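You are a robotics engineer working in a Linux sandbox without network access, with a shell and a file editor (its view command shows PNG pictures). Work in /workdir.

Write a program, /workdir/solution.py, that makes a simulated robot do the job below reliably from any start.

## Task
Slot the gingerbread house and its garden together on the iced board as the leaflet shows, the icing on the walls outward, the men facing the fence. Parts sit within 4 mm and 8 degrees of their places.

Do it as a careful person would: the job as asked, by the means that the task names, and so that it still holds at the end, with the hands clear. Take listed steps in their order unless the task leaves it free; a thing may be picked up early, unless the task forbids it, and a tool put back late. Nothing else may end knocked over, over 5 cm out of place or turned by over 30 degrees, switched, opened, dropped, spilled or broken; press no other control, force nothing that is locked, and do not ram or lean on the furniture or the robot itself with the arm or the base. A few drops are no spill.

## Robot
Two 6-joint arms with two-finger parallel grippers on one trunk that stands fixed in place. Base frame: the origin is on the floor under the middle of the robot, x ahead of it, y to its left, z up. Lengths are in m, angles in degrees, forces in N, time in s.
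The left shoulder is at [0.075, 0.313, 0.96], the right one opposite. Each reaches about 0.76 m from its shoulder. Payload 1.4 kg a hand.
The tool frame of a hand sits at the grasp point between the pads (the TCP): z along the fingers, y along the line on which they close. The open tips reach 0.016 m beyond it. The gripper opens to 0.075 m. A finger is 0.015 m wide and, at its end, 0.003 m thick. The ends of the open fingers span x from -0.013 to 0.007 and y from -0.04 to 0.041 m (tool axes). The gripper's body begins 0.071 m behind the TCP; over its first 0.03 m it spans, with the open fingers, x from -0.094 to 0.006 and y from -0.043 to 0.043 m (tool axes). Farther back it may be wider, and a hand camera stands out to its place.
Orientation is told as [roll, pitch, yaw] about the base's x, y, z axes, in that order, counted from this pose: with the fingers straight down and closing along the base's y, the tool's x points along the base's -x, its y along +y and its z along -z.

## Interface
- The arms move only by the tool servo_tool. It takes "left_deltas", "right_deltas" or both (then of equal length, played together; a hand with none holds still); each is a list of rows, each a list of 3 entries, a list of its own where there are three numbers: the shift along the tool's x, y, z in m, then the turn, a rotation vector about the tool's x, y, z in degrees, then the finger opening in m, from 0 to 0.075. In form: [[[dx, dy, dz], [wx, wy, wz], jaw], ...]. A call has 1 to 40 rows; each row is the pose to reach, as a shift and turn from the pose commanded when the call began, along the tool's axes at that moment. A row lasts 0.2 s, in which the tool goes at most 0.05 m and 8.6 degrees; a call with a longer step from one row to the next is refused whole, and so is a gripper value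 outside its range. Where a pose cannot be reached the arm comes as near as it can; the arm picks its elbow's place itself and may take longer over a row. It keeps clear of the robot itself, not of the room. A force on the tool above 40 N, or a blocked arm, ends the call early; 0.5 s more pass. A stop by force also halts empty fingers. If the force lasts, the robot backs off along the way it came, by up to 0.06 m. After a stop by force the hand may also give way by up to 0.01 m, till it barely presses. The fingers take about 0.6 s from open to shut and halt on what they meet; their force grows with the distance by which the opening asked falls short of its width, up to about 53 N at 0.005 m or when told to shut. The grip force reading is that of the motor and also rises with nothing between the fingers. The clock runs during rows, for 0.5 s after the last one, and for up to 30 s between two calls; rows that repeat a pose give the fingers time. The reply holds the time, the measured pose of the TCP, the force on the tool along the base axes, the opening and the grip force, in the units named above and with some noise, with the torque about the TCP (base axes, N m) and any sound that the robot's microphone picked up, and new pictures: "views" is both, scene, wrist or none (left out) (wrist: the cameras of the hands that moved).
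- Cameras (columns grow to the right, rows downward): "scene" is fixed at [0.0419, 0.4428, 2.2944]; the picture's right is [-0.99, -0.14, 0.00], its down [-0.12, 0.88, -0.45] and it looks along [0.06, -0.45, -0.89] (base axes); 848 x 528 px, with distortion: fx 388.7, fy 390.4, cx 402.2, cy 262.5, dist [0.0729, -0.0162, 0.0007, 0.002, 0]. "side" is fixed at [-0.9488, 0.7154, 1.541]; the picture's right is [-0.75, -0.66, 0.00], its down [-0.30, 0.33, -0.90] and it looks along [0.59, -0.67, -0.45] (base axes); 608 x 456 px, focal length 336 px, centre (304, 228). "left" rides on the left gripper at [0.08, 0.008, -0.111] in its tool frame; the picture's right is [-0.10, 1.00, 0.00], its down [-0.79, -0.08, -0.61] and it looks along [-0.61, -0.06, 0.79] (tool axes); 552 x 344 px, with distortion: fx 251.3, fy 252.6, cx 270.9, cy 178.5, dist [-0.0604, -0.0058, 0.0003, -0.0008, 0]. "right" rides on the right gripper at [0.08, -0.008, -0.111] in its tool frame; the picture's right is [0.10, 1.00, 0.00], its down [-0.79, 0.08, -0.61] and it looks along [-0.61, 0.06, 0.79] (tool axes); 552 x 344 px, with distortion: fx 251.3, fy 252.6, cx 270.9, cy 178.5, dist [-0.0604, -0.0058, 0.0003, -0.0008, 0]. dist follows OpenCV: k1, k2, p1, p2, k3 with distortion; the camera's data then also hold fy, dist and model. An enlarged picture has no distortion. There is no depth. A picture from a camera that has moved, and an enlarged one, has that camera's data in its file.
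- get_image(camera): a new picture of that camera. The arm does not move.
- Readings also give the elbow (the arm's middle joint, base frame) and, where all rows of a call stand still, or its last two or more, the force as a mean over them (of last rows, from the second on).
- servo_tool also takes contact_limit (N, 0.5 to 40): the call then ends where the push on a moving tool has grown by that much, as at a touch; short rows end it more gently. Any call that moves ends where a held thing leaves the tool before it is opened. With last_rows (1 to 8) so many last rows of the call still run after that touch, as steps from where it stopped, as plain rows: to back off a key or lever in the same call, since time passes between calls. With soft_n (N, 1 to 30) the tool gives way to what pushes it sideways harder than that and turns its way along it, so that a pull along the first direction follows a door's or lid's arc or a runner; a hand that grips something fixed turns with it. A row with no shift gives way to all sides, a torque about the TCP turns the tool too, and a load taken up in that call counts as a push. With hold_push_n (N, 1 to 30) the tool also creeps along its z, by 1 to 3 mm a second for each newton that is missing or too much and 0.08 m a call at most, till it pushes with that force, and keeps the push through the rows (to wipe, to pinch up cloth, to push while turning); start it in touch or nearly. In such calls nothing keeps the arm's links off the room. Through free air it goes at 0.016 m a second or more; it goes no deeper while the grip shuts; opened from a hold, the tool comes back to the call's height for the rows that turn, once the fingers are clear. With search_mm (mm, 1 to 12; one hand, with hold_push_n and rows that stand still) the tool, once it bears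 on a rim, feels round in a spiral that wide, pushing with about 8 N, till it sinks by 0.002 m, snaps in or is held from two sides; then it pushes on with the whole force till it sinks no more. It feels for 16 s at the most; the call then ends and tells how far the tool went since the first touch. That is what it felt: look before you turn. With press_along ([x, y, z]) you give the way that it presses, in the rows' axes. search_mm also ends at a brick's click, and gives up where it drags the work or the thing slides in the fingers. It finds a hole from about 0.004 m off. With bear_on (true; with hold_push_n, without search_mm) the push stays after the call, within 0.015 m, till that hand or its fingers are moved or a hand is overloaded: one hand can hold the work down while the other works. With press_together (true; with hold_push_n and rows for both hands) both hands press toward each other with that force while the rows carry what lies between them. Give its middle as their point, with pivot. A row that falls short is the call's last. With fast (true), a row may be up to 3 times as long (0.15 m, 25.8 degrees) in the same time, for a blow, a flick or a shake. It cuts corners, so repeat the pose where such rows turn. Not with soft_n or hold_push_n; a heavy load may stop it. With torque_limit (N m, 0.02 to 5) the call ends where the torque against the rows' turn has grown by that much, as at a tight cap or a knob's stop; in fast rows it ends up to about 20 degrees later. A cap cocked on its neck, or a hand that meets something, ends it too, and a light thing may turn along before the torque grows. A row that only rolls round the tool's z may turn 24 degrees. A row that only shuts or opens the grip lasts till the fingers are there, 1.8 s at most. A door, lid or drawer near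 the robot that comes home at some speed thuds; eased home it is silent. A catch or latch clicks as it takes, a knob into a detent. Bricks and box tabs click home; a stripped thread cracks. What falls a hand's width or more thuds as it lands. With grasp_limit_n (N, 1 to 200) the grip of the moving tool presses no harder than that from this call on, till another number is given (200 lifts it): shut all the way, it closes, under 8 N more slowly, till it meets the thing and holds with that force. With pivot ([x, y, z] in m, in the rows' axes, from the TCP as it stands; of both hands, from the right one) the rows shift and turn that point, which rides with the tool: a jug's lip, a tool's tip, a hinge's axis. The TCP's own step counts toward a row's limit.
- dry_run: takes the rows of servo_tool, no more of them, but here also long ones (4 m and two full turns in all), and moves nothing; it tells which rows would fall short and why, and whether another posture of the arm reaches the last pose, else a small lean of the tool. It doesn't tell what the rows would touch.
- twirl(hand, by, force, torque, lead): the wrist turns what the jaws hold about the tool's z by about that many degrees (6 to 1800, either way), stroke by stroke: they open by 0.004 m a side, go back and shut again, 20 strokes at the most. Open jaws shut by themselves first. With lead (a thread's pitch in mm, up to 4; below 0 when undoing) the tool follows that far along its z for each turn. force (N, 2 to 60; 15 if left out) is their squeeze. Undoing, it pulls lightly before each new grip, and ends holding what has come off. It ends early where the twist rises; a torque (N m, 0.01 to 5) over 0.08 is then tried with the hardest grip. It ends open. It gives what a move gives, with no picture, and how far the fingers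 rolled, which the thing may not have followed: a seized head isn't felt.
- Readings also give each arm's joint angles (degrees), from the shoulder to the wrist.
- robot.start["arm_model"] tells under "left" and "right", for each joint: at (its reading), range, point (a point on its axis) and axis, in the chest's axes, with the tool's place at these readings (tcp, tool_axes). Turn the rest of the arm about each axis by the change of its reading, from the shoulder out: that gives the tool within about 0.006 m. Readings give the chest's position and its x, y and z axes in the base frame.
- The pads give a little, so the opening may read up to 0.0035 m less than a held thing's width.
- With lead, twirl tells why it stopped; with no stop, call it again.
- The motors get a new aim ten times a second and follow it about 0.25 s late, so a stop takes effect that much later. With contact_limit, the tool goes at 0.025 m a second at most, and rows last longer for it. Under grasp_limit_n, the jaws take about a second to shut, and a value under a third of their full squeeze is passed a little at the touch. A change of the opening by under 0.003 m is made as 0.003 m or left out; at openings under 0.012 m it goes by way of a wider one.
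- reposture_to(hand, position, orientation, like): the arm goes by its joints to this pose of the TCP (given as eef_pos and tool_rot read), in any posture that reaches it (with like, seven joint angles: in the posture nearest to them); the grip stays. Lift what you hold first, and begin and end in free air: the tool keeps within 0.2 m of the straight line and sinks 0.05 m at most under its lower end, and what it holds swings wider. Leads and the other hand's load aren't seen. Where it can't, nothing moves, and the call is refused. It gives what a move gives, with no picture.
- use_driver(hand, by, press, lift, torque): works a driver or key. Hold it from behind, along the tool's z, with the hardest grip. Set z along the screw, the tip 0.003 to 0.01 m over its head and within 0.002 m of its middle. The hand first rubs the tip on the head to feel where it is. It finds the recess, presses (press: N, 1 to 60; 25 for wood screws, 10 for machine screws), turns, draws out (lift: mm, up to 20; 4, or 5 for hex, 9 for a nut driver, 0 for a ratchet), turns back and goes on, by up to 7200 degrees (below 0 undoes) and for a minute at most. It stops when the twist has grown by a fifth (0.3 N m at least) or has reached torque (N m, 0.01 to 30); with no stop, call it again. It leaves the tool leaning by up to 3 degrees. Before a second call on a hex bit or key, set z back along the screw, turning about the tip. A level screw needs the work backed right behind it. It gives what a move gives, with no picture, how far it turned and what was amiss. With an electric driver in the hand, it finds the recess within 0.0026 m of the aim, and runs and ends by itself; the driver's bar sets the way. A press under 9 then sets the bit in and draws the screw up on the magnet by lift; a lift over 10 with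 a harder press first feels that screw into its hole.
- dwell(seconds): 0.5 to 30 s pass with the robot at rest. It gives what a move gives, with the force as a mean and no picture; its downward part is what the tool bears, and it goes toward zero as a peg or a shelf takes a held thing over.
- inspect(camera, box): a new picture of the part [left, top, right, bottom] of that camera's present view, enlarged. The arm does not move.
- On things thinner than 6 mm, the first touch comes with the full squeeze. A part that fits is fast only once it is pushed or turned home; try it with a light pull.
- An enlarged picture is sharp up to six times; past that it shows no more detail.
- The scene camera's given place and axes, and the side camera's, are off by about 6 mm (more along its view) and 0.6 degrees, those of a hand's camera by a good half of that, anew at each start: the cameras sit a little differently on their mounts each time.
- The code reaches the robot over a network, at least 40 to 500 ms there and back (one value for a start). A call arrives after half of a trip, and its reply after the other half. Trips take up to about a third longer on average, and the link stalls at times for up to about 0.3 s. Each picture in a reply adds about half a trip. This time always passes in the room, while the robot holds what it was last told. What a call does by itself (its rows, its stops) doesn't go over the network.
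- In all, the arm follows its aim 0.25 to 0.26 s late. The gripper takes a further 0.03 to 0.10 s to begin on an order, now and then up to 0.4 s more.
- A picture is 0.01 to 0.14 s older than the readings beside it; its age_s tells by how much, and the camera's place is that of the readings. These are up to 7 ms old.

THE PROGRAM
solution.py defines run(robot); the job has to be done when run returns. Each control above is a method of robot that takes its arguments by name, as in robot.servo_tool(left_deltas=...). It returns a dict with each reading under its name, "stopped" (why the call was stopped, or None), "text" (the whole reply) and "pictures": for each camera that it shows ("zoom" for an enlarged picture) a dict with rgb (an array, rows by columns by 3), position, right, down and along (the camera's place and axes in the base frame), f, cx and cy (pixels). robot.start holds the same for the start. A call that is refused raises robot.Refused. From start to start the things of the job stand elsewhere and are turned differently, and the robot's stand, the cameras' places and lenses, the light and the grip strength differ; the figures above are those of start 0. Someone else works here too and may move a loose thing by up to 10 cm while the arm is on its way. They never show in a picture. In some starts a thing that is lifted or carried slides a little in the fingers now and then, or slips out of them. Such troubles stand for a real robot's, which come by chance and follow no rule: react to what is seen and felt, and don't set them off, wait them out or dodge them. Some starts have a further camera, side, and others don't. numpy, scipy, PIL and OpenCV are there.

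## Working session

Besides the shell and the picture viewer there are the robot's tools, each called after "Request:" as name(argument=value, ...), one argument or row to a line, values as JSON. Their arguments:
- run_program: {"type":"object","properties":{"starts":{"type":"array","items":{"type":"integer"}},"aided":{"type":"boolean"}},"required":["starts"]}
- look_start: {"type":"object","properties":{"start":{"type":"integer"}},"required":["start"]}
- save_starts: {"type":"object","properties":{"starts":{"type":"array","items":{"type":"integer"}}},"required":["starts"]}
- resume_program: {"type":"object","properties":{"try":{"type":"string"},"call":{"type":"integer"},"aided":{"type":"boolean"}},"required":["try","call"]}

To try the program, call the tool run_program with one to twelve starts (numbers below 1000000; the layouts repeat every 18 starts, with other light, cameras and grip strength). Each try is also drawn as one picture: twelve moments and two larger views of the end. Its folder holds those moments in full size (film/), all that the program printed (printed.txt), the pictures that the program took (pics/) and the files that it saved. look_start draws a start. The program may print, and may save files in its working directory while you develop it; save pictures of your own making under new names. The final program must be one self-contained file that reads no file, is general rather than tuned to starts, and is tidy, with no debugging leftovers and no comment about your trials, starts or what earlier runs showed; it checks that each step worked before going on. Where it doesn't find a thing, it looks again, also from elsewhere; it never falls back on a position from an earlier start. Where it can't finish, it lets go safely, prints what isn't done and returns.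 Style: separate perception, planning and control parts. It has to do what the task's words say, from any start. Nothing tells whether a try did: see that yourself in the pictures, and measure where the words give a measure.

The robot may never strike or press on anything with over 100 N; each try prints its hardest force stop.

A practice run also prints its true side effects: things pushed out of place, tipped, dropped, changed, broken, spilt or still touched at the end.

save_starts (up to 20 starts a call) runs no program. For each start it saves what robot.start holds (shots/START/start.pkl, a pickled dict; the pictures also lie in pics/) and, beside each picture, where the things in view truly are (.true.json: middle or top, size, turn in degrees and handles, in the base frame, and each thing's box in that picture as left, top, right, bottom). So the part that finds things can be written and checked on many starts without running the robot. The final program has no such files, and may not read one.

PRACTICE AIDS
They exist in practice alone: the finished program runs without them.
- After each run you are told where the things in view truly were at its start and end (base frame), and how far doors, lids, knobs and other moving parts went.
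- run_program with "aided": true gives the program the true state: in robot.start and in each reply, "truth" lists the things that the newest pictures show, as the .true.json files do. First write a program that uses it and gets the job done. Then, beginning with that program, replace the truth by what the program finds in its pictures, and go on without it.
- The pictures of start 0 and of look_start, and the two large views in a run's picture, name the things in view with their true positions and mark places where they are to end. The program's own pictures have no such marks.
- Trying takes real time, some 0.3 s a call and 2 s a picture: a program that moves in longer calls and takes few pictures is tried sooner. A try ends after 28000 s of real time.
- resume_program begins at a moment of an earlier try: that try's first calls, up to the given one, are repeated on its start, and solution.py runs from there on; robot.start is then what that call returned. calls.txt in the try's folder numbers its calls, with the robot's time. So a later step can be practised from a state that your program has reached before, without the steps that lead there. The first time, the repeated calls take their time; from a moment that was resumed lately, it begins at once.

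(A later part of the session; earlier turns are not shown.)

```bash
cd /workdir; cat src/g_job.py
```

```text
# ======================================================================================
# The job
# ======================================================================================

# How often a part may turn out not to sit in its place before it is given up.
PATIENCE = 12


class Builder:
    """Does the job step by step, checks each step, and tries again where one has not worked."""

    def __init__(self, robot):
        self.arms = {name: Arm(robot, name) for name in SIDES}
        self.world = World(self.arms)
        self.eyes, self.planner = Eyes(robot, self.world), Planner(self.world)
        self.parked, self.attempts, self.setbacks = set(), collections.Counter(), collections.Counter()

    # ---- moving about ----

    def move(self, arm, joints):
        self.parked.discard(arm)
        arm.back_out()
        arm.follow(self.planner.route(arm, arm.within_range(joints)), free=True)

    def park(self, arm):
        if arm not in self.parked:
            self.move(arm, arm.solve(pose(0.3, 0.42 * arm.side, ARM_BASE[2]) @ FINGERS_DOWN))
            self.parked.add(arm)

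    def travel(self, arm, joints):
        """Take an arm to joint angles, once the other arm is out of its way."""
        self.park(self.world.other(arm))
        self.move(arm, joints)

    def recover(self):
        """After a setback: note what has left the fingers, open them if they hold no part, and back out."""
        for arm in self.arms.values():
            if arm.jaw == 0:
                arm.rest()
            if arm.load is not None and not arm.grips(arm.pinch.width):
                self.world.lose(arm.load)
            if arm.load is None and arm.jaw == 0:
                arm.set_jaw(max(arm.opening + 0.006, 0.016))
            arm.back_out()

    def persist(self, what, step, tries):
        """Do a step, and after a setback do it again. Returns whether it has worked."""
        for number in range(tries + 1):
            try:
                if number:
                    self.recover()
                if number < tries:
                    step()
                    return True
            except Setback as setback:
                print(f"{what}: {setback}")
        return False

    # ---- finding things ----

    def look_for(self, arm, points, distance, found, tries, used=(), **wishes):
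        """Look at points from one side after another, till `found()` is true of the picture."""
        for _ in range(tries):
            self.park(self.world.other(arm))
            self.move(arm, self.planner.choose_view(arm, self.eyes.latest[arm], points, distance, used=used, **wishes))
            used = [*used, self.eyes.picture(arm).eye]
            if found():
                return True
        return False

    def find_slab(self, arm, slab, reach=0.135, turn=36 * DEG):
        eyes, points = self.eyes, apply(slab.world, slab.shape.sparse)
        if not self.look_for(arm, points, 0.36,
                             lambda: slab.found and eyes.track(arm, slab) or eyes.find(arm, slab, reach, turn), 4):
            raise Setback(f"the {slab.name} is nowhere to be seen")

    def spot(self, arm, part, centre):
        """Search the latest picture for a part that lies about, and make sure of it from another side unless it
        lies where it belongs. Returns whether it is there."""
        world, eyes = self.world, self.eyes
        if not eyes.find_loose(arm, part, centre, 0.19):
            return False
        if world.at_home(part):
            return True
        slab = world.nearest_slab(part.middle)
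        first = eyes.latest[arm].kept(slab, self.planner.hands)

        def again():
            earlier = [first] if eyes.track(arm, slab) else []
            return eyes.refit_loose(arm, part, [part.world], earlier)
        part.found = self.look_for(arm, apply(part.world, part.shape.sparse[::3]), 0.24, again, 2, [first.eye],
                                   along=part.world[:3, 2 if part.lies else 1], backdrop=slab)
        return part.found

    def find(self, part):
        """Find a part: in a slot near where it was last, or lying there, about a rack or about the board."""
        world, last = self.world, part.lost_at
        for slab, seat in ((world.board, part.goal), (world.racks[part.hand], part.home)) if last is not None else ():
            if np.linalg.norm(apply(slab.world @ seat, part.shape.middle)[:2] - last[:2]) < 0.04:
                part.parent, part.local, part.seat = slab, seat, seat
                part.found = self.examine(part) > LIKELY
                if part.found:
                    return
                part.seat = None
        fronts = [world.front_of(hand) for hand in sorted(SIDES, key=lambda hand: hand != part.hand)]
        for centre in (last, fronts[0], np.mean(fronts, axis=0), fronts[1], world.board.world[:3, 3]):
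            if centre is not None:
                centre = np.r_[centre[:2], world.floor(centre)]
                arm = self.arms[part.hand if abs(centre[1]) < 0.1 else "left" if centre[1] > 0 else "right"]

                def found():
                    self.eyes.track(arm, world.nearest_slab(centre))
                    return self.spot(arm, part, centre)
                if self.look_for(arm, centre + box_points((-0.12, -0.15, 0), (0.12, 0.15, 0), 0.04), 0.34, found, 2):
                    return
        raise Setback("it is nowhere to be seen")

    def first_look(self):
        """Learn what the pictures from the start tell: how the cameras sit, and perhaps where the board is."""
        eyes, board = self.eyes, self.world.board
        board.local = pose(0.43, 0, self.world.table + board.height)
        for arm in self.arms.values():
            eyes.calibrate(arm)
            if eyes.find(arm, board, *((0.06, 12 * DEG) if board.found else (0.18, np.pi))):
                eyes.balance_on_board(arm)

    def survey(self):
        """Find the board, the racks with the parts in their slots, and the parts that lie loose."""
        world = self.world
        for hand, arm in self.arms.items():
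            self.find_slab(arm, world.board, 0.18, np.pi)
            self.eyes.balance_on_board(arm)
            rack = world.racks[hand]
            if not rack.found:
                rack.local = pose(0.53, 0.35 * arm.side, world.table + rack.height, -90 * DEG)
            self.find_slab(arm, rack, 0.15)
        world.note_extent()
        for part in world.parts:
            if not part.found:
                self.persist(part.name, lambda: self.find(part), 2)

    def approach(self, arm, slab, target, clear):
        """Stop short of the pose `target()` and look at the slab under it, or else at the nearest one.
        Returns whether that pose is still the same."""
        before, short = target(), farther(clear, 0.02)
        self.travel(arm, arm.solve(shifted(before, short)))
        if slab is None:
            self.eyes.picture(arm)
            self.eyes.track(arm, self.world.nearest_slab(before[:3, 3]))
        elif not self.eyes.locate(arm, slab):
            self.find_slab(arm, slab)
            self.travel(arm, arm.solve(shifted(target(), short)))
            self.eyes.picture(arm)
        return near(before, target())

    # ---- sliding the board and the racks ----

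    def slide(self, slab, way):
        """Pinch a slab and slide it along a way, or as far along it as one grip reaches."""
        for part in self.planner.in_the_way(slab, self.planner.stages(slab, way)):
            self.persist(part.name, lambda: self.stow(part), 3)
        self.empty_hands()
        _, arm, grip, width, opening, count, key = self.planner.choose_handle(slab, self.planner.stages(slab, way))
        arm.jaw = opening
        if not self.approach(arm, slab, lambda: slab.world @ grip, UP * 0.035):
            raise Setback(f"the {slab.name} has been moved")
        try:
            arm.reach_in(slab.world @ grip, UP * 0.035, (opening - width) / 3)
            arm.shut(width, SLAB_GRIP_FORCE if width > THICK * MM else 18)
        except Setback:
            self.planner.failed_handles[key] += 1
            raise
        grip = inverse(slab.world) @ arm.tool.world
        try:
            arm.drag(self.planner.stages(slab, way)[1:count] @ grip)
        finally:
            now = arm.tool.world @ inverse(grip)
            slab.local = pose(*now[:2, 3], slab.world[2, 3], yaw_of(now))
            self.world.estimator.loosen(slab, 0.01, 4 * DEG)
        arm.set_jaw(opening)
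        arm.way_out = shifted(arm.tool.world, UP * 0.055)
        arm.back_out()
        if not self.eyes.locate(arm, slab):
            self.find_slab(arm, slab)

    def arrange(self, slab, slack=0.022):
        """Slide a slab to where the arms reach all of it."""
        for _ in range(3):
            way = self.planner.working_place(slab, slack)
            if way is not None:
                self.slide(slab, way)

    def restore(self, rack):
        """Slide a rack back to where it lay, as far as the board leaves room."""
        for _ in range(3):
            short = (rack.lay_at - rack.world)[:2, 3]
            if short[0] > 0.012 and np.linalg.norm(short) > 0.025:
                self.slide(rack, [shifted(rack.world, [short[0], 0, 0])])

    # ---- getting a part into a hand ----

    def grasp(self, part, grip, firmly=True):
        """Pinch a part where it is, or just cage it."""
        if grip is None:
            raise Setback("no grip reaches it")
        arm, pinch, eyes, planned = grip.arm, grip.pinch, self.eyes, part.world
        arm.jaw = grip.opening

        def approach():
            if not self.approach(arm, part.parent, lambda: part.world @ grip.pose, part.world[:3, :3] @ pinch.clear):
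                raise Setback("it has been moved")
        approach()
        if not (eyes.refit_loose(arm, part, [part.world]) if part.seat is None else eyes.refit_seated(arm, part)):
            if part.seat is None or self.examine(part) < DOUBTFUL:
                self.world.lose(part)
                raise Setback("it is not where it was")
            approach()
        if not near(planned, part.world, 25, 15):
            raise Setback("it lies differently")
        lift = part.world[:3, 2] * (part.kind.rise + 0.01) if part.fitted else UP * 0.045
        play, self.attempts[part] = (grip.opening - pinch.width) / 4, 0
        if part.fitted:
            self.world.disturb(part)
        try:
            arm.reach_in(part.world @ grip.pose, part.world[:3, :3] @ pinch.clear, play, pinch.dip)
            arm.take(part, grip, firmly)
        except Setback:
            if not part.fitted:
                self.world.lose(part)
            raise
        arm.way_out = shifted(arm.tool.world, lift)

    def pick_up(self, part, goals):
        """Take a part in the best grip for the goals. If there is none, make room for the fingers and try later."""
        world, planner = self.world, self.planner
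        grip = planner.direct_grip(part, goals) or planner.any_grip(part, goals)
        if grip is None and part.seat is None:
            other = world.neighbour(part)
            if other is not None and other.fitted:
                self.stow(other)
            elif other is not None:
                self.grasp(other, planner.any_grip(other))
                self.put_down(world.holder(other))
                self.find(other)
            world.lose(part)
        self.grasp(part, grip)

    def watch(self, arm, later):
        """Bring the other hand's camera to where it sees the held part from the side, clear of the holding hand
        now and at a later pose. Returns that arm, or None if there is no such place."""
        watcher, points = self.world.other(arm), apply(arm.load.world, arm.load.shape.sparse[::3])
        try:
            watcher.jaw = WIDE_OPEN
            self.move(watcher, self.planner.choose_view(
                watcher, self.eyes.latest[watcher], points, 0.28, arm.tool.world[:3, 1],
                avoid=[Body("hand", GRIPPER, later)], backdrop=self.world.board))
        except Setback:
            return None
        return watcher

    def align(self, arm, watcher, slab):
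        if not self.eyes.align(arm, watcher, arm.load, slab):
            self.find_slab(self.world.other(arm), slab)
            raise Setback(f"the {slab.name} was out of sight")

    def show(self, arm):
        """Show the held part to the other hand's camera, to see how it sits in the fingers."""
        self.travel(arm, self.planner.choose_showing(arm))
        self.align(arm, self.watch(arm, arm.tool.world), self.world.board)

    def hand_over(self, giver, goals):
        part, taker = giver.load, self.world.other(giver)
        self.show(giver)
        meeting, grip = self.planner.choose_meeting(giver, goals)
        self.travel(giver, giver.solve(meeting @ inverse(giver.held)))
        taker.jaw, clear = grip.opening, part.world[:3, :3] @ grip.pinch.clear
        self.move(taker, taker.solve(shifted(part.world @ grip.pose, farther(clear, PASSING))))
        self.eyes.refit_held(taker, part)
        taker.reach_in(part.world @ grip.pose, clear, (grip.opening - grip.pinch.width) / 4)
        taker.take(part, grip)
        giver.load, taker.way_out = None, None
        giver.set_jaw(giver.pinch.openings[0])
        giver.way_out = shifted(giver.tool.world, part.world[:3, :3] @ farther(giver.pinch.clear, PASSING))
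        giver.back_out()

    def fetch(self, part, slab, place):
        """Get a part into a hand that can put it in a place on a slab. Returns that arm, and the place as it suits."""
        world, planner, places = self.world, self.planner, place @ part.kind.turns
        self.empty_hands(part)
        for _ in range(4):
            if not part.found:
                self.find(part)
            if world.holder(part) is None:
                self.pick_up(part, slab.world @ places)
            arm = world.holder(part)
            if arm.pinch is part.kind.pinch:
                goal = planner.choose_goal(arm, part, inverse(arm.held), slab.world @ places, 2)
                if goal is not None:
                    return arm, places[goal[1]]
            if part.lies:
                self.lay(part, world.racks[arm.name], planner.choose_layover(arm, slab.world @ places))
            elif slab is world.board and self.attempts[part]:
                self.stow(part)
            else:
                self.hand_over(arm, slab.world @ places)
        raise Setback("no hand holds it the right way")

    # ---- putting it in ----

    def bring_over(self, seating):
        """Bring a held part over its place, and see how it sits in the fingers. The other hand's camera sees that
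        best: at the place itself if the part faces it there, or else on the way. Returns that arm if it stays."""
        arm, part = seating.arm, seating.part
        height = part.kind.rise + 0.008
        faces = seating.slab is self.world.board and abs(seating.tool(0)[1, 1]) > 0.7
        if not faces:
            self.show(arm)
        seating.slant = self.planner.choose_slant(seating, self.attempts[part])
        self.attempts[part] += 1
        self.travel(arm, arm.solve(seating.start(height)))
        watcher = self.watch(arm, seating.tool(0)) if faces else None
        self.align(arm, watcher, seating.slab)
        if np.linalg.norm(gap(arm.tool.world, seating.start(height))[:3]) > 0.03:
            raise Setback(f"the {seating.slab.name} has been moved")
        return watcher

    def carry(self, part, slab, place):
        """Take a part, work it into a place on a slab and let go of it. Returns the arm that watches, if any."""
        arm, goal = self.fetch(part, slab, place)
        seating = Seating(arm, part, slab, goal)
        watcher = self.bring_over(seating)
        arm.way_out = shifted(seating.start(part.kind.rise), UP * 0.005)
        if seating.final:
            self.world.disturb(part)
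        if not seating.work_home():
            if part.lies or seating.height() > 0.016:
                raise Setback("it does not go in")
            arm.rest()
            watcher = watcher or self.watch(arm, arm.way_out)
            self.align(arm, watcher, slab)
            if not seating.lies_home():
                raise Setback("it does not go all the way in")
        self.let_go(seating)
        return watcher

    def let_go(self, seating):
        """Leave a part that is home standing straight. A biscuit comes to rest in a cage, so that it does not tip."""
        arm, part, pinch = seating.arm, seating.part, seating.arm.pinch
        seating.set_straight()
        if pinch.thin and arm.jaw != CAGE:
            arm.set_jaw(CAGE)
            seating.set_straight()
        arm.set_jaw(self.planner.widest(part, pinch, arm.tool.world, pinch.room + 0.002) or pinch.openings[-1])
        arm.load, part.parent, part.local, part.seat = None, seating.slab, seating.goal, seating.goal
        arm.way_out = shifted(arm.tool.world, part.world[:3, :3] @ farther(pinch.clear, 0.015))
        arm.back_out()

    def lay(self, part, rack, place):
        """Put a part on a rack or in one of its slots."""
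        self.carry(part, rack, place)
        if part.lies:
            part.local, part.seat = place, None

    def stow(self, part):
        self.lay(part, self.world.racks[part.hand], part.home)

    def put_down(self, arm):
        """Lay the held part down wherever there is room."""
        spot = self.planner.choose_spot(arm)
        self.travel(arm, arm.solve(shifted(spot, UP * 0.04)))
        arm.way_out = arm.tool.world
        arm.line(spot, pace=0.005)
        arm.set_jaw(arm.pinch.openings[0])
        self.world.lose(arm.load)
        arm.back_out()

    def empty_hands(self, keep=None):
        for part in self.world.parts:
            if part is not keep and self.world.holder(part) is not None:
                self.persist(part.name, lambda: self.stow(part), 1)
            if part is not keep and self.world.holder(part) is not None:
                self.put_down(self.world.holder(part))

    def uncover(self, part):
        """Take off what lies on a part."""
        for other in self.world.upon(part)[::-1]:
            if other.fitted:
                self.uncover(other)
                self.stow(other)

    # ---- checking ----

    def examine(self, part):
        """Look how a part sits in its seat, from up to three sides. Returns how well it is seen there."""
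        eyes, arm, seen = self.eyes, self.planner.free_arms(part.hand)[0], []

        def settled():
            if eyes.track(arm, part.parent):
                seen.append((eyes.examine(arm, part), part.local))
            return bool(seen) and (seen[-1][0] > LIKELY and part.sits() or len(seen) > 1 and highest(seen)[0] > LIKELY)
        self.look_for(arm, apply(part.world, part.shape.sparse[::3]), 0.24, settled, 3,
                      along=part.world[:3, 2 if part.lies else 1], backdrop=part.parent)
        if not seen:
            self.find_slab(arm, part.parent)
            raise Setback(f"the {part.parent.name} was out of sight")
        score, part.local = highest(seen)
        return score

    def straighten(self, part):
        """Bring a part that leans or has shifted in its seat back there. A biscuit is just nudged, not pinched."""
        board, seat = self.world.board, part.seat
        self.grasp(part, self.planner.direct_grip(part, board.world @ seat[None]), not part.kind.pinch.thin)
        self.let_go(Seating(self.world.holder(part), part, board, seat))

    def confirm(self, arm):
        """Check the pending parts on the board of which the arm's latest picture leaves no doubt."""
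        for part in self.world.pending():
            part.checked = part.fitted and self.eyes.confirm(arm, part)

    def review(self):
        """Look once more at all parts that later work may have disturbed, to check them."""
        world, eyes, board = self.world, self.eyes, self.world.board
        for part in world.parts:
            part.checked = False
        for arm in self.arms.values():
            points = [apply(part.world, part.shape.sparse[::12]) for part in world.pending()]
            if points and self.look_for(arm, np.vstack(points), 0.3, lambda: eyes.locate(arm, board), 2, backdrop=board):
                self.confirm(arm)

    # ---- the whole ----

    def put_in(self, part):
        """Put a part in its place on the board. A grip that has not done it in several attempts is made anew."""
        world = self.world
        self.uncover(part)
        if world.holder(part) is not None and self.attempts[part] > 4:
            self.stow(part)
        for slab in (world.racks[part.hand], world.board) if world.holder(part) is None else ():
            self.persist(slab.name, lambda: self.arrange(slab, 0.04), 2)
        if not any(self.planner.can_place(arm, part, world.goals(part)) for arm in self.arms.values()):
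            self.arrange(world.board, 0.01)
            raise Setback("no hand reaches its place")
        watcher = self.carry(part, world.board, part.goal)
        if watcher is not None and self.eyes.locate(watcher, world.board):
            self.confirm(watcher)

    def advance(self, part):
        """Do the next thing that a part needs: put it in, look at it, and take it out again or set it straight."""
        world = self.world
        if not part.found:
            self.find(part)
        if not part.fitted:
            self.put_in(part)
        if part.checked:
            return
        if self.examine(part) < DOUBTFUL:
            world.lose(part)
            raise Setback("it is not in its place")
        if not part.is_down():
            self.uncover(part)
            self.empty_hands()
            self.pick_up(part, world.goals(part))
            raise Setback("it is not down in its place")
        part.checked = part.sits()
        if not part.checked and not set(part.rests_on) & set(self.due()):
            self.straighten(part)

    def due(self):
        """The pending parts, but for those that are in their places and will not sit any better."""
        return [part for part in self.world.pending() if not part.fitted or self.setbacks[part] < PATIENCE]

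    def work_through(self):
        """Work on the first part that is due, till none is. Returns False if one of them cannot be put in."""
        self.setbacks.clear()
        while self.due():
            part = self.due()[0]
            if self.setbacks[part] == PATIENCE:
                return False
            self.persist(part.name, lambda: self.advance(part), 1)
            self.setbacks[part] += not part.checked
        return True

    def build(self):
        """Do the job. Returns the parts that are not known to sit in their places."""
        world = self.world
        self.first_look()
        if self.persist("survey", self.survey, 3):
            for slab in world.slabs[::-1]:
                self.persist(slab.name, lambda: self.arrange(slab), 5)
            for _ in range(4):
                if not self.work_through() or not world.disturbed:
                    break
                world.disturbed = False
                self.persist("review", self.review, 3)
        return world.pending()

    def tidy_up(self):
        """Let go of everything, slide the racks back and take the hands away."""
        self.persist("hands", self.empty_hands, 2)
        for rack in self.world.racks.values():
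            if rack.lay_at is not None:
                self.persist(rack.name, lambda: self.restore(rack), 3)
        for arm in self.arms.values():
            self.persist(arm.name + " arm", lambda: self.park(arm), 2)


def run(robot):
    builder = Builder(robot)
    undone = builder.build()
    builder.tidy_up()
    print("Not done: " + ", ".join(part.name for part in undone) if undone else "All parts are in their places.")
```

```bash
cd /workdir; cat src/f_control.py
```

```text
# ======================================================================================
# Control
# ======================================================================================

FRICTION = np.array([0.38, 0.79, 0.9, 0.74, 0.65, 0.68]) * DEG
SAG = np.array([0, 0.11, 0.14, 0.04, 0, 0]) * DEG
BACKLASH = np.array([0.16, 0.07, 0.03, 0.08, 0.1, 0.1]) * DEG
STIFFNESS = np.array([80, 80, 80, 10, 10, 10])
TOUCH_FORCE, SLAB_GRIP_FORCE = 7, 50
# The narrowest opening at which the fingers stop without touching: they hold a biscuit between them as in a cage.
CAGE = 0.0122


class Friction:
    """By how much each joint trails its command. A Kalman filter learns how that differs from the usual: as a part
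    that stays the same and as a part that goes with the way in which the joint turns."""

    def __init__(self):
        self.extra, self.covariance = np.zeros((6, 2)), np.array([np.eye(2)] * 6) * (0.15 * DEG) ** 2

    def lag(self, joints, way):
        """The shoulder and the wrist trail more as they bear more."""
        upper_arm, hand = np.sin(joints[1]), np.sin(joints[1:4].sum())
        band = FRICTION + np.array([0, 0.83 * upper_arm + 0.18 * hand, 0, 0.4 * hand, 0, 0]) * DEG
        return self.extra[:, 0] - SAG + way * (band + self.extra[:, 1])

    def learn(self, way, short):
        """A move in free air has ended so far short of its aim."""
        slopes = np.c_[np.ones(6), way] * (np.abs(way) > 0.99)[:, None]
        self.covariance += np.eye(2) * (0.01 * DEG) ** 2
        shared = (self.covariance @ slopes[..., None])[..., 0]
        variance = np.maximum((shared * slopes).sum(1) + (0.14 * DEG) ** 2, (short / 2.5) ** 2)
        self.extra += shared * (short / variance)[:, None]
        self.covariance -= shared[:, :, None] * shared[:, None] / variance[:, None, None]


class Arm:
    """One arm. Goals are true poses of the tool; joint offsets, backlash and friction are allowed for here."""

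    def __init__(self, robot, name):
        self.robot, self.name, self.side = robot, name, SIDES[name]
        self.tool = Body(name + " hand", GRIPPER)
        self.camera = Body("camera", None, CAMERA_MOUNTS[name], self.tool)
        self.hold = Body("hold", None, None, self.tool)
        self.offsets, self.residual = np.zeros(6), np.eye(4)
        self.play, self.friction = np.zeros(6), Friction()
        self.motors = joint_angles(self.side, self._reported(robot.start))
        self.command, self.jaw, self.squeeze = None, WIDE_OPEN, TOUCH_FORCE
        self.load = self.pinch = self.way_out = None
        self.read(robot.start)

    @property
    def links(self):
        return self.motors - self.play

    @property
    def joints(self):
        return self.links + self.offsets

    @property
    def held(self):
        """The pose of the held part in the tool's frame."""
        return self.hold.local @ self.load.local

    def _reported(self, reply):
        roll, pitch, yaw = np.array(reply[self.name + "_tool_rot"]) * DEG
        return pose(*reply[self.name + "_eef_pos"], yaw, pitch, roll) @ FINGERS_DOWN

    def _turn_motors(self, motors):
        self.play = np.clip(self.play + motors - self.motors, -BACKLASH, BACKLASH)
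        self.motors = motors

    def read(self, reply):
        self._turn_motors(joint_angles(self.side, self._reported(reply)))
        self.opening = reply[self.name + "_grip_width"]
        self.reckon()

    def reckon(self):
        """Set the tool's pose from the joints and from what the last picture showed."""
        self.tool.local = tool_pose(self.side, self.joints) @ self.residual

    def correct(self, T):
        """A picture shows that the tool is at this pose."""
        self.residual = inverse(tool_pose(self.side, self.joints)) @ T
        self.reckon()

    def solve(self, T):
        """Joint angles for one pose of the tool or for an array of them."""
        return joint_angles(self.side, T @ inverse(self.residual))

    def margin(self, joints):
        """Degrees by which the joints keep off their stops, or as much as the hand's room from the trunk is worth."""
        motors = joints - self.offsets
        return np.min([joint_margin(motors), joint_margin(joints) + 3, trunk_room(self.side, motors) * 650 - 4], axis=0)

    def within_range(self, joints):
        return np.clip(joints, *(JOINT_RANGE + [3 * DEG, -3 * DEG] + self.offsets[:, None]).T)

    def _take_command(self):
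        """Rows count from the commanded pose, so make that known: command the pose at which the arm is."""
        self.command = self.motors - SAG
        T = tool_pose(self.side, self.command)
        angles = Rotation.from_matrix((T @ FINGERS_DOWN)[:3, :3]).as_euler("xyz", degrees=True)
        try:
            self.read(self.robot.reposture_to(hand=self.name, position=T[:3, 3].tolist(), orientation=angles.tolist()))
        except self.robot.Refused:
            pass

    def _send(self, commands):
        """Play joint commands, a row each, or more rows where a step is too long for one."""
        if self.command is None:
            self._take_command()
        rows = [self.command]
        for command in np.clip(commands, *(JOINT_RANGE + [0.5 * DEG, -0.5 * DEG]).T):
            step = gap(*tool_pose(self.side, np.array([rows[-1], command])))
            count = 1 + int(max(np.linalg.norm(step[:3]) / 0.044, np.linalg.norm(step[3:]) / (7.6 * DEG)))
            rows += list(np.linspace(rows[-1], command, count + 1)[1:])
        for first in range(1, len(rows), 40):
            origin, *poses = tool_pose(self.side, np.array(rows[first - 1:first + 40]))
            deltas = [[step[:3].tolist(), (step[3:] / DEG).tolist(), self.jaw]
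                      for step in (gap(origin, T) for T in poses)]
            try:
                reply = self.robot.servo_tool(**{self.name + "_deltas": deltas}, views="none",
                                              grasp_limit_n=self.squeeze)
            except self.robot.Refused as refusal:
                self.command = None
                raise Setback(f"the {self.name} arm refused ({refusal})") from None
            if reply["stopped"] or "short" in reply["text"]:
                self.command = None
                self.read(reply)
                raise Setback(f"the {self.name} arm stopped ({reply['stopped'] or 'it fell short'})")
        self.command = rows[-1]
        return reply

    def follow(self, path, free=False):
        """Pass through joint angles, a row each. `free` tells that nothing is touched on the way."""
        way, last, motors, commands = np.zeros(6), self.joints, [], []
        for joints in path:
            way = np.clip(way + (joints - last) / (0.1 * DEG), -1, 1)
            motors.append(joints - self.offsets + BACKLASH * way + self.play * (1 - np.abs(way)))
            commands.append(motors[-1] + self.friction.lag(joints, way))
            last = joints
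        reply = self._send(commands + commands[-1:])
        for passed in motors[:-2]:
            self._turn_motors(passed)
        self.read(reply)
        if free:
            self.friction.learn(way, motors[-1] - self.motors)

    def line(self, goal, pace=0.012, free=False):
        """Go straight to a goal, `pace` metres in a row."""
        start = self.tool.world
        step = gap(start, goal)
        count = 1 + int(max(np.linalg.norm(step[:3]), np.linalg.norm(step[3:]) * 0.12) / pace)
        poses = np.array([start @ from_step(step * k / count) for k in range(1, count + 1)])
        self.follow(self.within_range(self.solve(poses)), free)

    def settle(self, goal, points, tolerance):
        """In free air, bring points that ride on the tool to their places at `goal`."""
        for _ in range(2):
            if np.linalg.norm(apply(goal, points) - apply(self.tool.world, points), axis=1).max() > tolerance:
                self.line(goal, free=True)

    def push(self, point, steps):
        """Pass through (pose, force, rows): at each pose, press on with the force at a point that rides on the tool."""
        path = [self.joints]
        for T, force, rows in steps:
            joints, local = self.solve(T), force @ T[:3, :3]
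            bend = np.r_[local, np.cross(point, local)] @ jacobian(self.side, joints) / STIFFNESS
            path += list(np.linspace(path[-1], joints + bend, rows + 1)[1:])
        self.follow(self.within_range(np.array(path[1:])))

    def drag(self, poses):
        """Take something that slides on the table through poses of the tool, pulling harder where it trails."""
        pull, limit = np.zeros(3), np.array([18, 18, 2.5])
        for number, T in enumerate([*poses, *[poses[-1]] * 5]):
            goal = self.solve(T)
            slopes = (np.kron(np.eye(2), T[:3, :3]) @ jacobian(self.side, goal))[[0, 1, 5]]
            self.follow(np.linspace(self.joints, goal, 5)[1:] + pull @ slopes / STIFFNESS)
            behind = slopes @ (goal - self.joints)
            if (np.abs(behind) > [0.06, 0.06, 30 * DEG]).any():
                raise Setback("it does not slide")
            if number >= len(poses) - 1 and (np.abs(behind) < [0.005, 0.005, 2 * DEG]).all():
                break
            pull = np.clip(pull + 0.9 * np.linalg.solve(slopes / STIFFNESS @ slopes.T, behind), -limit, limit)

    def shut(self, width, squeeze):
        """Shut the fingers softly on something of this width, and only then squeeze it, step by step."""
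        self.set_jaw(0)
        if not self.grips(width):
            raise Setback(f"the fingers shut to {self.opening / MM:.0f} mm instead of {width / MM:.0f}")
        for self.squeeze in np.linspace(TOUCH_FORCE, squeeze, 4)[1:].tolist():
            self.read(self._send([self.command]))

    def grips(self, width):
        return -0.0045 < self.opening - width < 0.002

    def take(self, part, grip, firmly=True):
        """Shut the fingers on a part that they have come to in a grip, or just cage it. It rides on the tool now."""
        target = part.world @ grip.pose
        if firmly:
            self.shut(grip.pinch.width, grip.pinch.squeeze)
        else:
            self.set_jaw(CAGE)
        off = gap(target, self.tool.world) * [1, 0, 1, 0, 1, 0]
        self.load, self.pinch, self.hold.local = part, grip.pinch, np.eye(4)
        part.parent, part.local, part.seat = self.hold, inverse(grip.pose @ from_step(off)), None

    def reach_in(self, target, clear, play, dip=0.0):
        """Come in on a pose from where it is clear, with the finger tips within `play` of their way."""
        tips, way = np.array([[0, 0, 0.01]]), unit(clear)
        self.line(shifted(target, clear), free=True)
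        self.settle(shifted(target, clear), tips, play)
        self.way_out = shifted(target, clear)
        for goal in (shifted(target, clear / 2), target):
            self.line(goal, pace=0.007)
            if (self.tool.world - goal)[:3, 3] @ way > 0.005:
                raise Setback("the fingers have met something")
        self.settle(shifted(target, -dip * way), tips, 0.0018 - dip / 2)

    def back_out(self):
        """Leave a tight place by the way that was kept for it."""
        if self.way_out is not None:
            way_out, self.way_out = self.way_out, None
            self.line(way_out, pace=0.007)

    def rest(self):
        """Stand still, pushing on nothing."""
        self.read(self._send([self.motors - SAG]))

    def set_jaw(self, opening):
        self.rest()
        self.jaw, self.squeeze = float(min(opening, WIDE_OPEN)), TOUCH_FORCE
        for _ in range(5):
            before = self.opening
            self.read(self._send([self.command]))
            if abs(self.opening - opening) < 0.002 or abs(self.opening - before) < 0.0005:
                break


class Seating:
    """Works a held part down into its place. Heights, shifts and forces are in the axes of that place."""

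    PRESS, NUDGE = 1.6, 1.8

    def __init__(self, arm, part, slab, goal):
        self.arm, self.part, self.slab, self.goal = arm, part, slab, goal
        self.slant, self.aim, self.final = Slant(), np.zeros(3), slab.shape is BOARD
        self.slack = 0.003 if self.final else 0.006

    def tool(self, height, shift=0.0, turn=(0, 0, 0), corner=np.zeros(3)):
        """The tool's pose with the part so high over its place, shifted, and turned about a corner."""
        moved = from_step(np.r_[corner + self.aim + shift + height * UP, turn]) @ pose(*-corner)
        return self.slab.world @ self.goal @ moved @ inverse(self.arm.held)

    def slanted(self, slant, height, share=1.0):
        return self.tool(height, -slant.setbacks.sum(0), slant.turn * share, slant.corner)

    def start(self, height):
        return self.slanted(self.slant, height)

    def offset(self):
        """How far the corner that goes first is from its place."""
        return apply(inverse(self.slab.world @ self.goal) @ self.part.world, self.slant.corner) - self.slant.corner

    def height(self):
        return self.offset()[2]

    def push(self, steps):
        axes = (self.slab.world @ self.goal)[:3, :3]
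        self.arm.push(apply(self.arm.held, self.slant.corner), [(T, axes @ force, rows) for T, force, rows in steps])

    def sink(self, level, slant, presses=()):
        """Go down step by step to a height. Returns False if the part sticks above it, also to a light press
        and to these harder ones."""
        step, forces, stage = max(0.0045, self.part.kind.entry / 6), (0, self.PRESS, *presses), 0
        while self.height() > level + 0.002:
            before, force = self.height(), forces[stage]
            height = max(before - (0.002 if force else step), level - 0.001)
            self.push([(self.slanted(slant, height), -force * UP, 2 if force <= self.PRESS else 4)])
            if before - self.height() > min(step, before - level) / 2:
                stage *= force > self.PRESS
            elif force == forces[-1]:
                return False
            else:
                stage += 1
        return True

    def hover(self):
        """Hold the part, slanted, just over its opening. Returns whether it gets there."""
        height, (low, high) = self.part.kind.entry + 0.005, self.part.shape.box
        self.arm.line(self.start(max(height, self.height() - 0.008)), pace=0.008)
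        if not self.sink(height + 0.002, self.slant):
            return False
        self.arm.settle(self.start(height), apply(self.arm.held, box_points(low, [*high[:2], low[2]], 1)), 0.003)
        return True

    def enter(self):
        """Set the low corner into the opening, slide it up to the sides, and set the part upright."""
        slant, level = self.slant, self.part.kind.entry
        shift, down = -slant.setbacks.sum(0), -self.PRESS * UP
        steps = [(self.start(level - 0.002), 0 * UP, 3), (self.start(level - 0.002), down / 2, 1)]
        for way, setback in zip(slant.ways, slant.setbacks):
            shift = shift + setback + way * MM
            T = self.tool(level - 0.0025, shift, slant.turn, slant.corner)
            steps += [(T, self.NUDGE * way + down / 2, 4), (T, self.NUDGE * way + down / 2, 1),
                      (T, 0.3 * self.NUDGE * way + down, 2)]
        upright = self.tool(level - 0.004, shift, corner=slant.corner)
        self.push(steps + [(upright, 0.3 * self.NUDGE * slant.ways.sum(0) + down, 4)])

    def allow_for_slide(self):
        """A part that meets something just above its opening has slid down in the fingers by so much.
        Returns False if it is too high for that."""
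        above = self.height() - self.part.kind.entry
        if 0.003 < above < 0.016:
            down = -above * (self.slab.world @ self.goal)[:3, 2] @ self.arm.tool.world[:3, :3]
            self.arm.hold.local = shifted(self.arm.hold.local, down)
        return above < 0.016

    def sweep(self, way):
        """A part has come to lie on top of its pegs. Set it down well to one side and slide it across under a light
        press: the pegs go along as far as their play lets them, and then it finds them."""
        way = way * np.copysign(1, self.offset() @ way)
        self.arm.line(self.tool(self.part.kind.entry + 0.005, self.offset() * [1, 1, 0]), pace=0.005)
        self.aim = -0.006 * way
        if self.hover():
            self.sink(0, Slant())
            for reach in np.arange(-2, 15, 4) * MM:
                if self.height() < self.slack or self.offset() @ way < reach - 0.011:
                    break
                self.push([(self.tool(self.height() - 0.002, reach * way - self.aim), self.PRESS * (0.4 * way - UP), 5)])
            self.aim = -0.0015 * way
            self.arm.line(self.tool(self.height()), pace=0.003)
            self.sink(0, Slant())

    def work_home(self):
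        """Bring the part in; where it sticks, lift it a little and try beside that spot. Returns whether it is home."""
        kind, slides = self.part.kind, len(self.slant.ways) > 0
        lead = self.final * self.part.follows() @ self.goal[:3, :3] * [1, 1, 0]
        for self.aim in lead + kind.pecks:
            if self.height() < kind.entry - 0.009:
                self.arm.line(self.tool(self.height() + 0.006), pace=0.004)
            elif not (self.hover() or slides and self.allow_for_slide() and self.hover()):
                return False
            elif slides:
                self.enter()
            self.sink(0, Slant(), kind.presses if self.height() < kind.entry + 0.002 else ())
            if self.height() < self.slack:
                return True
        if kind.pegged and self.final:
            self.sweep(kind.ridge)
        return self.height() < self.slack

    def lies_home(self):
        """Whether all of the part's foot is down in its place."""
        low, high = self.part.shape.box
        foot = box_points(low, [*high[:2], low[2]], 1)
        off = apply(inverse(self.slab.world @ self.goal) @ self.part.world, foot) - foot
        return np.abs(off[:, 2]).max() < self.slack + 0.0005 and np.abs(off[:, :2]).max() < 0.005

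    def set_straight(self):
        """Bring the top of a part that is home to where it belongs, and with it the parts that it rests on. As these
        have play, go a little past that."""
        self.aim, self.slant = np.zeros(3), Slant()
        height = self.height()
        off = (self.arm.tool.world - self.tool(height))[:3, 3] @ (self.slab.world @ self.goal)[:3, :3] * [1, 1, 0]
        self.aim = -off / max(4, np.linalg.norm(off) / 0.002)
        for _ in range(3):
            if np.linalg.norm((self.tool(self.height()) - self.arm.tool.world)[:3, 3]) > 0.0013:
                self.arm.line(self.tool(height), pace=0.003)
```

```bash
cd /workdir; cat src/d_world.py
```

```text
class Estimator:
    """Kalman filter over the arms' joint offsets, the table's height, and the places of the board and the racks."""

    ARM_NOISE = spread(1.3, 0.25)

    def __init__(self, arms, slabs):
        self.arms, self.slabs = arms, slabs
        self.rows = {arm: slice(1 + 6 * k, 7 + 6 * k) for k, arm in enumerate(arms)}
        self.rows.update({slab: slice(13 + 3 * k, 16 + 3 * k) for k, slab in enumerate(slabs)})
        self.state = np.r_[TABLE_HEIGHT, np.zeros(12 + 3 * len(slabs))]
        self.covariance = np.diag(np.r_[0.015, np.full(12, 3 * DEG), np.zeros(3 * len(slabs))] ** 2)

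    @property
    def table(self):
        return self.state[0]

    def _slab_pose(self, state, slab):
        x, y, yaw = state[self.rows[slab]]
        return pose(x, y, state[0] + slab.height, yaw)

    def _expect(self, state, arm, slab):
        """The tool's pose in the slab's frame, and its slopes by the state."""
        poses = [inverse(self._slab_pose(trial, slab)) @ tool_pose(arm.side, arm.links + trial[self.rows[arm]])
                 for trial in np.vstack([state, state + 1e-5 * np.eye(len(state))])]
        return poses[0], np.array([gap(poses[0], T) for T in poses[1:]]).T / 1e-5

    def doubt(self, arm, slab):
        """Six standard deviations of the tool's pose relative to the slab."""
        slopes = self._expect(self.state, arm, slab)[1]
        return np.sqrt(np.diag(slopes @ self.covariance @ slopes.T) + self.ARM_NOISE ** 2)

    def loosen(self, slab, shift, turn):
        """The slab is about where its body is now, but may have moved by so much more."""
        rows = self.rows[slab]
        self.state[rows] = *slab.local[:2, 3], yaw_of(slab.local)
        self.covariance[rows, rows] += np.diag([shift, shift, turn]) ** 2

    def update(self, arm, slab, covariance):
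        """Take in the tool's pose relative to the slab, as a picture has just shown it."""
        seen = inverse(slab.world) @ arm.tool.world
        noise = covariance + np.diag(self.ARM_NOISE ** 2)
        state = self.state
        for number in range(4):
            expected, slopes = self._expect(state, arm, slab)
            surprise = gap(expected, seen) + slopes @ (state - self.state)
            weight = np.linalg.inv(slopes @ self.covariance @ slopes.T + noise)
            if number == 0 and surprise @ weight @ surprise > 22:
                self.loosen(slab, 0.03, 0.2)
                state = self.state
                continue
            gain = self.covariance @ slopes.T @ weight
            state = self.state + gain @ surprise
        self.state, self.covariance = state, self.covariance - gain @ slopes @ self.covariance
        for each in self.slabs:
            each.local = self._slab_pose(state, each)
        for each in self.arms:
            each.offsets = state[self.rows[each]]
            each.reckon()
        arm.correct(slab.world @ seen)


class World:
    """What the robot knows of the things on the table."""

    def __init__(self, arms):
        self.arms = arms
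        self.board = Slab("board", BOARD, 24, BOARD_HANDLES)
        self.racks = {hand: Slab(hand + " rack", RACKS[hand], 17, np.multiply(RACK_HANDLES, [side, 1, 1, 1]))
                      for hand, side in SIDES.items()}
        self.slabs = [self.board, *self.racks.values()]
        self.cradle = Body("cradle", CRADLE, None, self.racks["right"])
        self.parts = kit_parts()
        for part in self.parts:
            if part.seat is not None:
                part.parent, part.local = self.racks[part.hand], part.home
        self.estimator = Estimator(list(arms.values()), self.slabs)
        self.front, self.back, self.unseen, self.disturbed = 0.3, 0.62, 0.15, False

    @property
    def table(self):
        return self.estimator.table

    def other(self, arm):
        return next(each for each in self.arms.values() if each is not arm)

    def holder(self, part):
        return next((arm for arm in self.arms.values() if arm.load is part), None)

    def note_extent(self):
        """All things are found: the table is free between the fronts and the backs of the slabs, and a bit beyond."""
        for slab in self.slabs:
            slab.lay_at = slab.world
        along = np.concatenate([apply(slab.world, slab.shape.sparse)[:, 0] for slab in self.slabs])
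        self.front = min(apply(rack.world, rack.shape.sparse)[:, 0].min() for rack in self.racks.values())
        self.back, self.unseen = along.max() + 0.07, 0

    def scene(self):
        return [body for body in self.slabs + self.parts if body.found] + [arm.tool for arm in self.arms.values()]

    def group(self, slab):
        """The slab and the parts that sit in it."""
        return [slab, *(part for part in self.parts if part.parent is slab and part.seat is not None)]

    def support(self, point):
        """The slab under a point, or None."""
        return next((slab for slab in self.slabs if slab.found and slab.covers(point)), None)

    def nearest_slab(self, point):
        return min((slab for slab in self.slabs if slab.found),
                   key=lambda slab: slab.shape.distance(apply(inverse(slab.world), [point]))[0])

    def floor(self, point):
        slab = self.support(point)
        return self.table + (slab.height if slab else 0)

    def over_floor(self, eye, point, height):
        """The place on the line from an eye through a point that is so high above what lies under it."""
        for slab in (*self.slabs, None):
            level = self.table + (slab.height if slab else 0) + height
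            place = eye + (point - eye) * (level - eye[2]) / (point[2] - eye[2])
            if slab is None or self.support(place) is slab:
                return place

    def front_of(self, hand):
        """The middle of the front of a hand's rack, where the loose parts belong."""
        return apply(self.racks[hand].world, np.array([45 * SIDES[hand], -170, 0]) * MM)

    def at_home(self, part):
        return any(near(T, part.world, 8, 10) for T in self.racks[part.hand].world @ part.home @ part.kind.turns)

    def lose(self, part):
        """All that is known of a part now is where it was last."""
        if self.holder(part) is not None:
            self.holder(part).load = None
        part.hang_on(None)
        part.found, part.checked, part.seat, part.lost_at = False, False, None, part.middle

    def goals(self, part):
        """All poses in which a part is rightly in its place on the board."""
        return self.board.world @ part.goal @ part.kind.turns

    def upon(self, part):
        """The parts on the board that have to come off before this one can."""
        return [other for other in self.parts if other.fitted and part in other.covers]

    def disturb(self, part):
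        """A part is worked on at its place on the board: it and all that is joined to it have to be checked anew."""
        joined = {part}
        for each in self.parts * 2:
            if (each.fitted or each is part) and joined & {each, *each.covers}:
                joined |= {each, *each.covers}
        for each in joined:
            each.checked = False
        self.disturbed = True

    def pending(self):
        """The parts that are not known to sit well, in their order. Under a roof that does, the house does too."""
        return [part for part in self.parts if not part.checked
                and (part.lies or not part.fitted or not any(other.lies for other in self.upon(part)))]

    def neighbour(self, part):
        """The nearest part that is within a hand's width of this one and that nothing lies on, or None."""
        points = apply(part.world, part.shape.sparse)
        gaps = {other: other.shape.distance(apply(inverse(other.world), points)).min()
                for other in self.others(part) if not self.upon(other)}
        return min((other for other in gaps if gaps[other] < 0.05), key=gaps.get, default=None)

    def others(self, part):
        """The parts, other than this one, whose places are known."""
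        return [other for other in self.parts if other.found and other is not part]


# Shares of an outline that lie on edges in a picture, and the least share of a biscuit's front that is iced.
SURE, CLEAR, LIKELY, DOUBTFUL = 0.8, 0.73, 0.58, 0.4
ICING_SHARE = 0.04


class Eyes:
    """Takes pictures with the hands' cameras and brings the world up to date with them."""

    def __init__(self, robot, world):
        self.robot, self.world = robot, world
        self.balance = {arm: np.ones(3) for arm in world.arms.values()}
        self.latest = {}

    def picture(self, arm):
        reply = self.robot.get_image(camera=arm.name)
        self.latest[arm] = self._develop(arm, reply["pictures"][arm.name])
        return self.latest[arm]

    def enlarged(self, arm, points):
        """An enlarged picture of the part of the view that holds the points."""
        whole = self.latest[arm]
        size, pixels = np.array([whole.width, whole.height]), whole.project(points)
        pixels = np.clip(pixels, 0, size)
        half = size * np.clip(((np.ptp(pixels, axis=0) + 30) / size).max(), 0.22, 0.6) / 2
        centre = np.clip((pixels.min(0) + pixels.max(0)) / 2, half, size - half)
        reply = self.robot.inspect(camera=arm.name, box=[int(v) for v in (*(centre - half), *(centre + half))])
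        return self._develop(arm, reply["pictures"]["zoom"])

    def _develop(self, arm, data):
        picture = Picture(data, arm.camera, self.balance[arm])
        picture.block(arm.tool, arm.opening)
        return picture

    def calibrate(self, arm):
        """Find how the camera sits on the hand from the open fingers in the first picture."""
        picture = self.latest[arm] = Picture(self.robot.start["pictures"][arm.name], arm.camera)
        fingers = [Body("finger", FINGERS[side], pose(y=side * arm.opening / 2), arm.tool) for side in (-1, 1)]
        free = {arm.camera: spread((2.2, 2.2, 5), 0.2)}
        picture.block(arm.tool, None)
        start = Search(picture, arm.tool, fingers, fingers).refine(free, (3, 1.5))
        Fit([picture], fingers, free, fingers, start, reaches=(5, 3, 2, 2)).adopt()
        picture.block(arm.tool, arm.opening)

    def balance_on_board(self, arm):
        """Take the board's icing in the latest picture for white."""
        picture, grid = self.latest[arm], box_points((-0.1, -0.07, 0), (0.1, 0.07, 0), 0.01)
        pixels = picture.project(apply(self.world.board.world, grid))
        white = np.median(picture.sample(picture.rgb, pixels[picture.shows(pixels)][None])[0], axis=0)
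        self.balance[arm] = self.balance[arm] * white.mean() / white

    def _fit_slab(self, arm, slab, doubt, sizes):
        """Fit the hand's pose to a slab and to what sits in it, after a rough search at these sizes."""
        picture, bodies = self.latest[arm], self.world.group(slab)
        scene, free = list({*self.world.scene(), *bodies}), {arm.tool: doubt}
        start = Search(picture, slab, bodies, scene, 240).refine(free, sizes) if sizes else ()
        start = Fit([picture], bodies, free, scene, start, reaches=(8, 5)).poses
        free |= {part: part.kind.play / (1 if part.fitted else 2) for part in bodies[1:]}
        fit = Fit([picture], bodies, free, scene, start, reaches=(4, 3, 2, 2))
        fit.score = (fit.quality() + fit.quality(slab)) / 2
        return fit

    def _accept(self, arm, slab, fit):
        fit.adopt(arm.tool)
        self.world.estimator.update(arm, slab, fit.covariance[:6, :6])
        for body in self.world.group(slab):
            body.found = True

    def track(self, arm, slab):
        """Find a slab in the latest picture: near where it was, or else where it may have been moved to.
        Returns whether it is there."""
        doubt, fits = self.world.estimator.doubt(arm, slab), []
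        for factor, sizes in ((2, ()), (2, (6, 3)), (4, (12, 6, 3))):
            fits.append(self._fit_slab(arm, slab, factor * doubt, sizes))
            if fits[-1].score > SURE:
                break
        fit = best_of(fits)
        if fit.score < SURE and self.find(arm, slab, 0.135, 36 * DEG, fit.score + 0.1):
            return True
        if fit.score > LIKELY:
            self._accept(arm, slab, fit)
        return fit.score > LIKELY

    def find(self, arm, slab, reach, turn, least=0.0):
        """Search the latest picture for a slab, so far from where it is thought to be and turned by so much."""
        before, bodies, fits = slab.local, self.world.group(slab), {}
        turns = np.arange(-turn, turn + 1e-6, 12 * DEG)
        for _, slab.local in Search(self.latest[arm], slab, bodies, bodies).scan(reach, turns, 15 * MM, 6):
            if len(fits) < 4 or best_of(fits).score < SURE:
                fits[self._fit_slab(arm, slab, spread(20, 4), (12, 6, 3))] = slab.local
        fit = best_of(fits)
        if fit is None or fit.score < max(least, CLEAR):
            slab.local = before
            return False
        slab.local = fits[fit]
        self.world.estimator.loosen(slab, 0.1, 0.5)
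        self._accept(arm, slab, fit)
        return True

    def locate(self, arm, slab):
        self.picture(arm)
        return self.track(arm, slab)

    def _fit_lying(self, pictures, part, about, sizes):
        """Fit a part that lies about near a pose: at rest on the floor there, or aslant. Returns (score, pose)."""
        picture, frame, middle = pictures[0], Body("frame"), apply(about, part.shape.middle)
        stand_in = Body(part.name, part.shape, None, frame)
        scene = [stand_in, *(body for body in self.world.scene() if body is not part)]
        rest = max(part.kind.resting, key=lambda T: T[2, :3] @ about[2, :3])
        height, yaw = apply(rest, part.shape.middle)[2], yaw_of(about @ inverse(rest))
        level = pose(*self.world.over_floor(picture.eye, middle, height) - height * UP, yaw)
        found = []
        for frame.local, start, free, bonus, search in (
                (level, level @ rest, spread((10, 10, 1), (0.3, 0.3, 10)), 0.07, True),
                (pose(*middle, yaw), about, spread(9, (8, 8, 10)), 0, True),
                (pose(*middle, yaw), about, spread(6, 6), 0, False)):
            stand_in.local = inverse(frame.local) @ start
            rough = Search(picture, frame, [stand_in], scene).refine({frame: free}, sizes) if search else ()
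            fit = Fit(pictures, [stand_in], {frame: free}, scene, rough)
            T = fit.poses[frame] @ stand_in.local
            points = apply(T, part.shape.sparse)
            shown = max((each.shows(each.project(points)) & ~each.hides(points, scene[1:])).mean() for each in pictures)
            found.append(((fit.score + bonus) * rising(shown, 0.1, 0.4), T))
            if found[0][0] > 0.97:
                break
        return highest(found)

    def find_loose(self, arm, part, centre, reach):
        """Search the latest picture for a part that lies about. Returns whether it is there."""
        picture, frame, found = self.latest[arm].without(self.world.others(part)), Body("frame"), []
        for stance in part.kind.stances:
            stand_in, rough = Body(part.name, part.shape, stance, frame), []
            for bearing in range(0, 360, 60):
                frame.local = pose(*centre[:2], self.world.floor(centre), bearing * DEG)
                search = Search(picture, frame, [stand_in], [stand_in])
                rough += search.scan(reach, np.arange(-25, 26, 10) * DEG, 7 * MM, 2)
            found += [self._fit_lying([picture], part, T @ stance, (6, 3)) for _, T in ranked(rough)[:5]]
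            if found and highest(found)[0] > SURE:
                break
        distinct = []
        for score, T in ranked(found):
            if score > DOUBTFUL and not any(near(T, each, 10, 15) for each in distinct):
                distinct.append(T)
        return self.refit_loose(arm, part, distinct[:3])

    def refit_loose(self, arm, part, poses, earlier=()):
        """Find a part that lies about near one of some poses, from the latest picture, an enlarged one and earlier
        ones. Returns whether it is there."""
        found = [(0,)]
        for T in poses:
            picture = self.enlarged(arm, apply(T, part.shape.sparse))
            found.append((*self._fit_lying([picture, self.latest[arm], *earlier], part, T, (9, 6, 3)), picture))
            if found[-1][0] > 0.96:
                break
        if highest(found)[0] < LIKELY:
            return False
        _, T, picture = highest(found)
        part.parent, part.local, part.found, part.seat = None, T, True, None
        part.hang_on(self.world.support(part.middle))
        if part.kind.one_sided and self._turned_round(picture, part):
            part.local = part.local @ pose(yaw=np.pi)
        return True

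    def _turned_round(self, picture, part):
        """Whether a picture shows icing on what is taken for the back of a part, or none on its front."""
        facing = unit(apply(inverse(part.world), picture.eye) - part.shape.middle)[1]
        points = box_points(*part.shape.box * [1, 0, 1], MM)
        points = points[part.shape.distance(points) < -0.003] + [0, np.sign(facing) * THICK * MM / 2, 0]
        points = apply(part.world, points)
        pixels = picture.project(points)
        shown = picture.shows(pixels) & ~picture.hides(points, self.world.others(part))
        if abs(facing) < 0.4 or shown.mean() < 0.75:
            return False
        iced = (picture.sample(picture.share(GINGER), pixels[None, shown]) < 0.5).mean() > ICING_SHARE
        return iced == (facing > 0)

    def refit_held(self, arm, part):
        """Look at a part that the other hand holds, and correct by that where this hand is."""
        picture, scene, free = self.picture(arm), self.world.scene(), {arm.tool: spread(4, 1)}
        start = Search(picture, part, [part], scene).refine(free, (5, 3))
        fit = best_of(Fit([picture], [part], free, scene, each) for each in ((), start))
        if fit.score > LIKELY:
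            arm.correct(fit.poses[arm.tool])

    def refit_seated(self, arm, part):
        """Refine the pose of a part in its seat from the latest picture. Returns whether it is there."""
        fit = Fit([self.latest[arm]], [part], {part: part.kind.play}, self.world.scene())
        if fit.score > DOUBTFUL:
            fit.adopt()
        return fit.score > DOUBTFUL

    def examine(self, arm, part):
        """Look closely at a part in its seat, where it may also lean or stand too high. Returns how well it is seen."""
        kind, pictures = part.kind, [self.latest[arm], self.enlarged(arm, apply(part.world, part.shape.sparse))]
        scene, free = self.world.scene(), {part: np.hypot(kind.play, spread((1, 1, 2), 1.5) * (kind.play > 0))}
        fits = [Fit(pictures, [part], free, scene, expected={part: part.seat}, reaches=(5, 3, 2, 2))]
        fits[0].score += 0.03
        for T in [np.eye(4), *kind.leanings(), *kind.hangings()] if fits[0].score < 0.9 else ():
            fits.append(Fit(pictures, [part], free, scene, {part: part.seat @ T}, {part: part.seat @ T}, (5, 3, 2, 2)))
        fit = best_of(fits)
        if fit.score > DOUBTFUL:
            fit.adopt()
        return fit.score

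    def confirm(self, arm, part):
        """Whether the latest picture leaves no doubt that a part sits well."""
        before = part.local
        if self.examine(arm, part) > CLEAR and part.sits():
            return True
        part.local = before
        return False

    def align(self, arm, watcher, part, slab):
        """Find a slab and how the held part sits in the fingers, from its own hand and from the other one.
        Returns whether the slab is there."""
        viewers = [each for each in (watcher, arm) if each is not None]
        located = {each: inverse(slab.world) @ each.tool.world for each in viewers if self.locate(each, slab)}
        if not located:
            return False
        for each, T in located.items():
            each.correct(slab.world @ T)
        pictures, scene = [self.latest[each] for each in viewers], self.world.scene()
        slip = spread((0.3, 0.7, 0.3), (0.8, 0.3, 0.8))
        if watcher is not None:
            pictures.insert(0, self.enlarged(watcher, apply(part.world, part.shape.sparse)))
            slip = arm.pinch.slip
        fits = [Fit(pictures, [part], {arm.hold: slip}, scene)]
        fits[0].score += 0.05
        for factor, sizes in ((1, (5, 3)), (2.5, (9, 5, 3))) if watcher is not None else ():
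            if best_of(fits).score < SURE:
                start = Search(pictures[0], arm.hold, [part], scene).refine({arm.hold: factor * slip}, sizes)
                fits.append(Fit(pictures, [part], {arm.hold: slip}, scene, start))
        seen, group = best_of(fits), self.world.group(slab)
        trusted = seen.score > DOUBTFUL
        free = {each.tool: self.world.estimator.doubt(each, slab) for each in viewers}
        free |= {arm.hold: slip * trusted} | {each: each.kind.play for each in group[1:]}
        fit = Fit(pictures, [part, *group] if trusted else group, free, scene, seen.poses if trusted else (),
                  reaches=(3, 2))
        fit.adopt(arm.hold, *(each for each in part.rests_on if each in group and fit.quality(each) > LIKELY
                              and (each.lies or watcher is not None)))
        for each in viewers:
            each.correct(fit.poses[each.tool])
        return True
```

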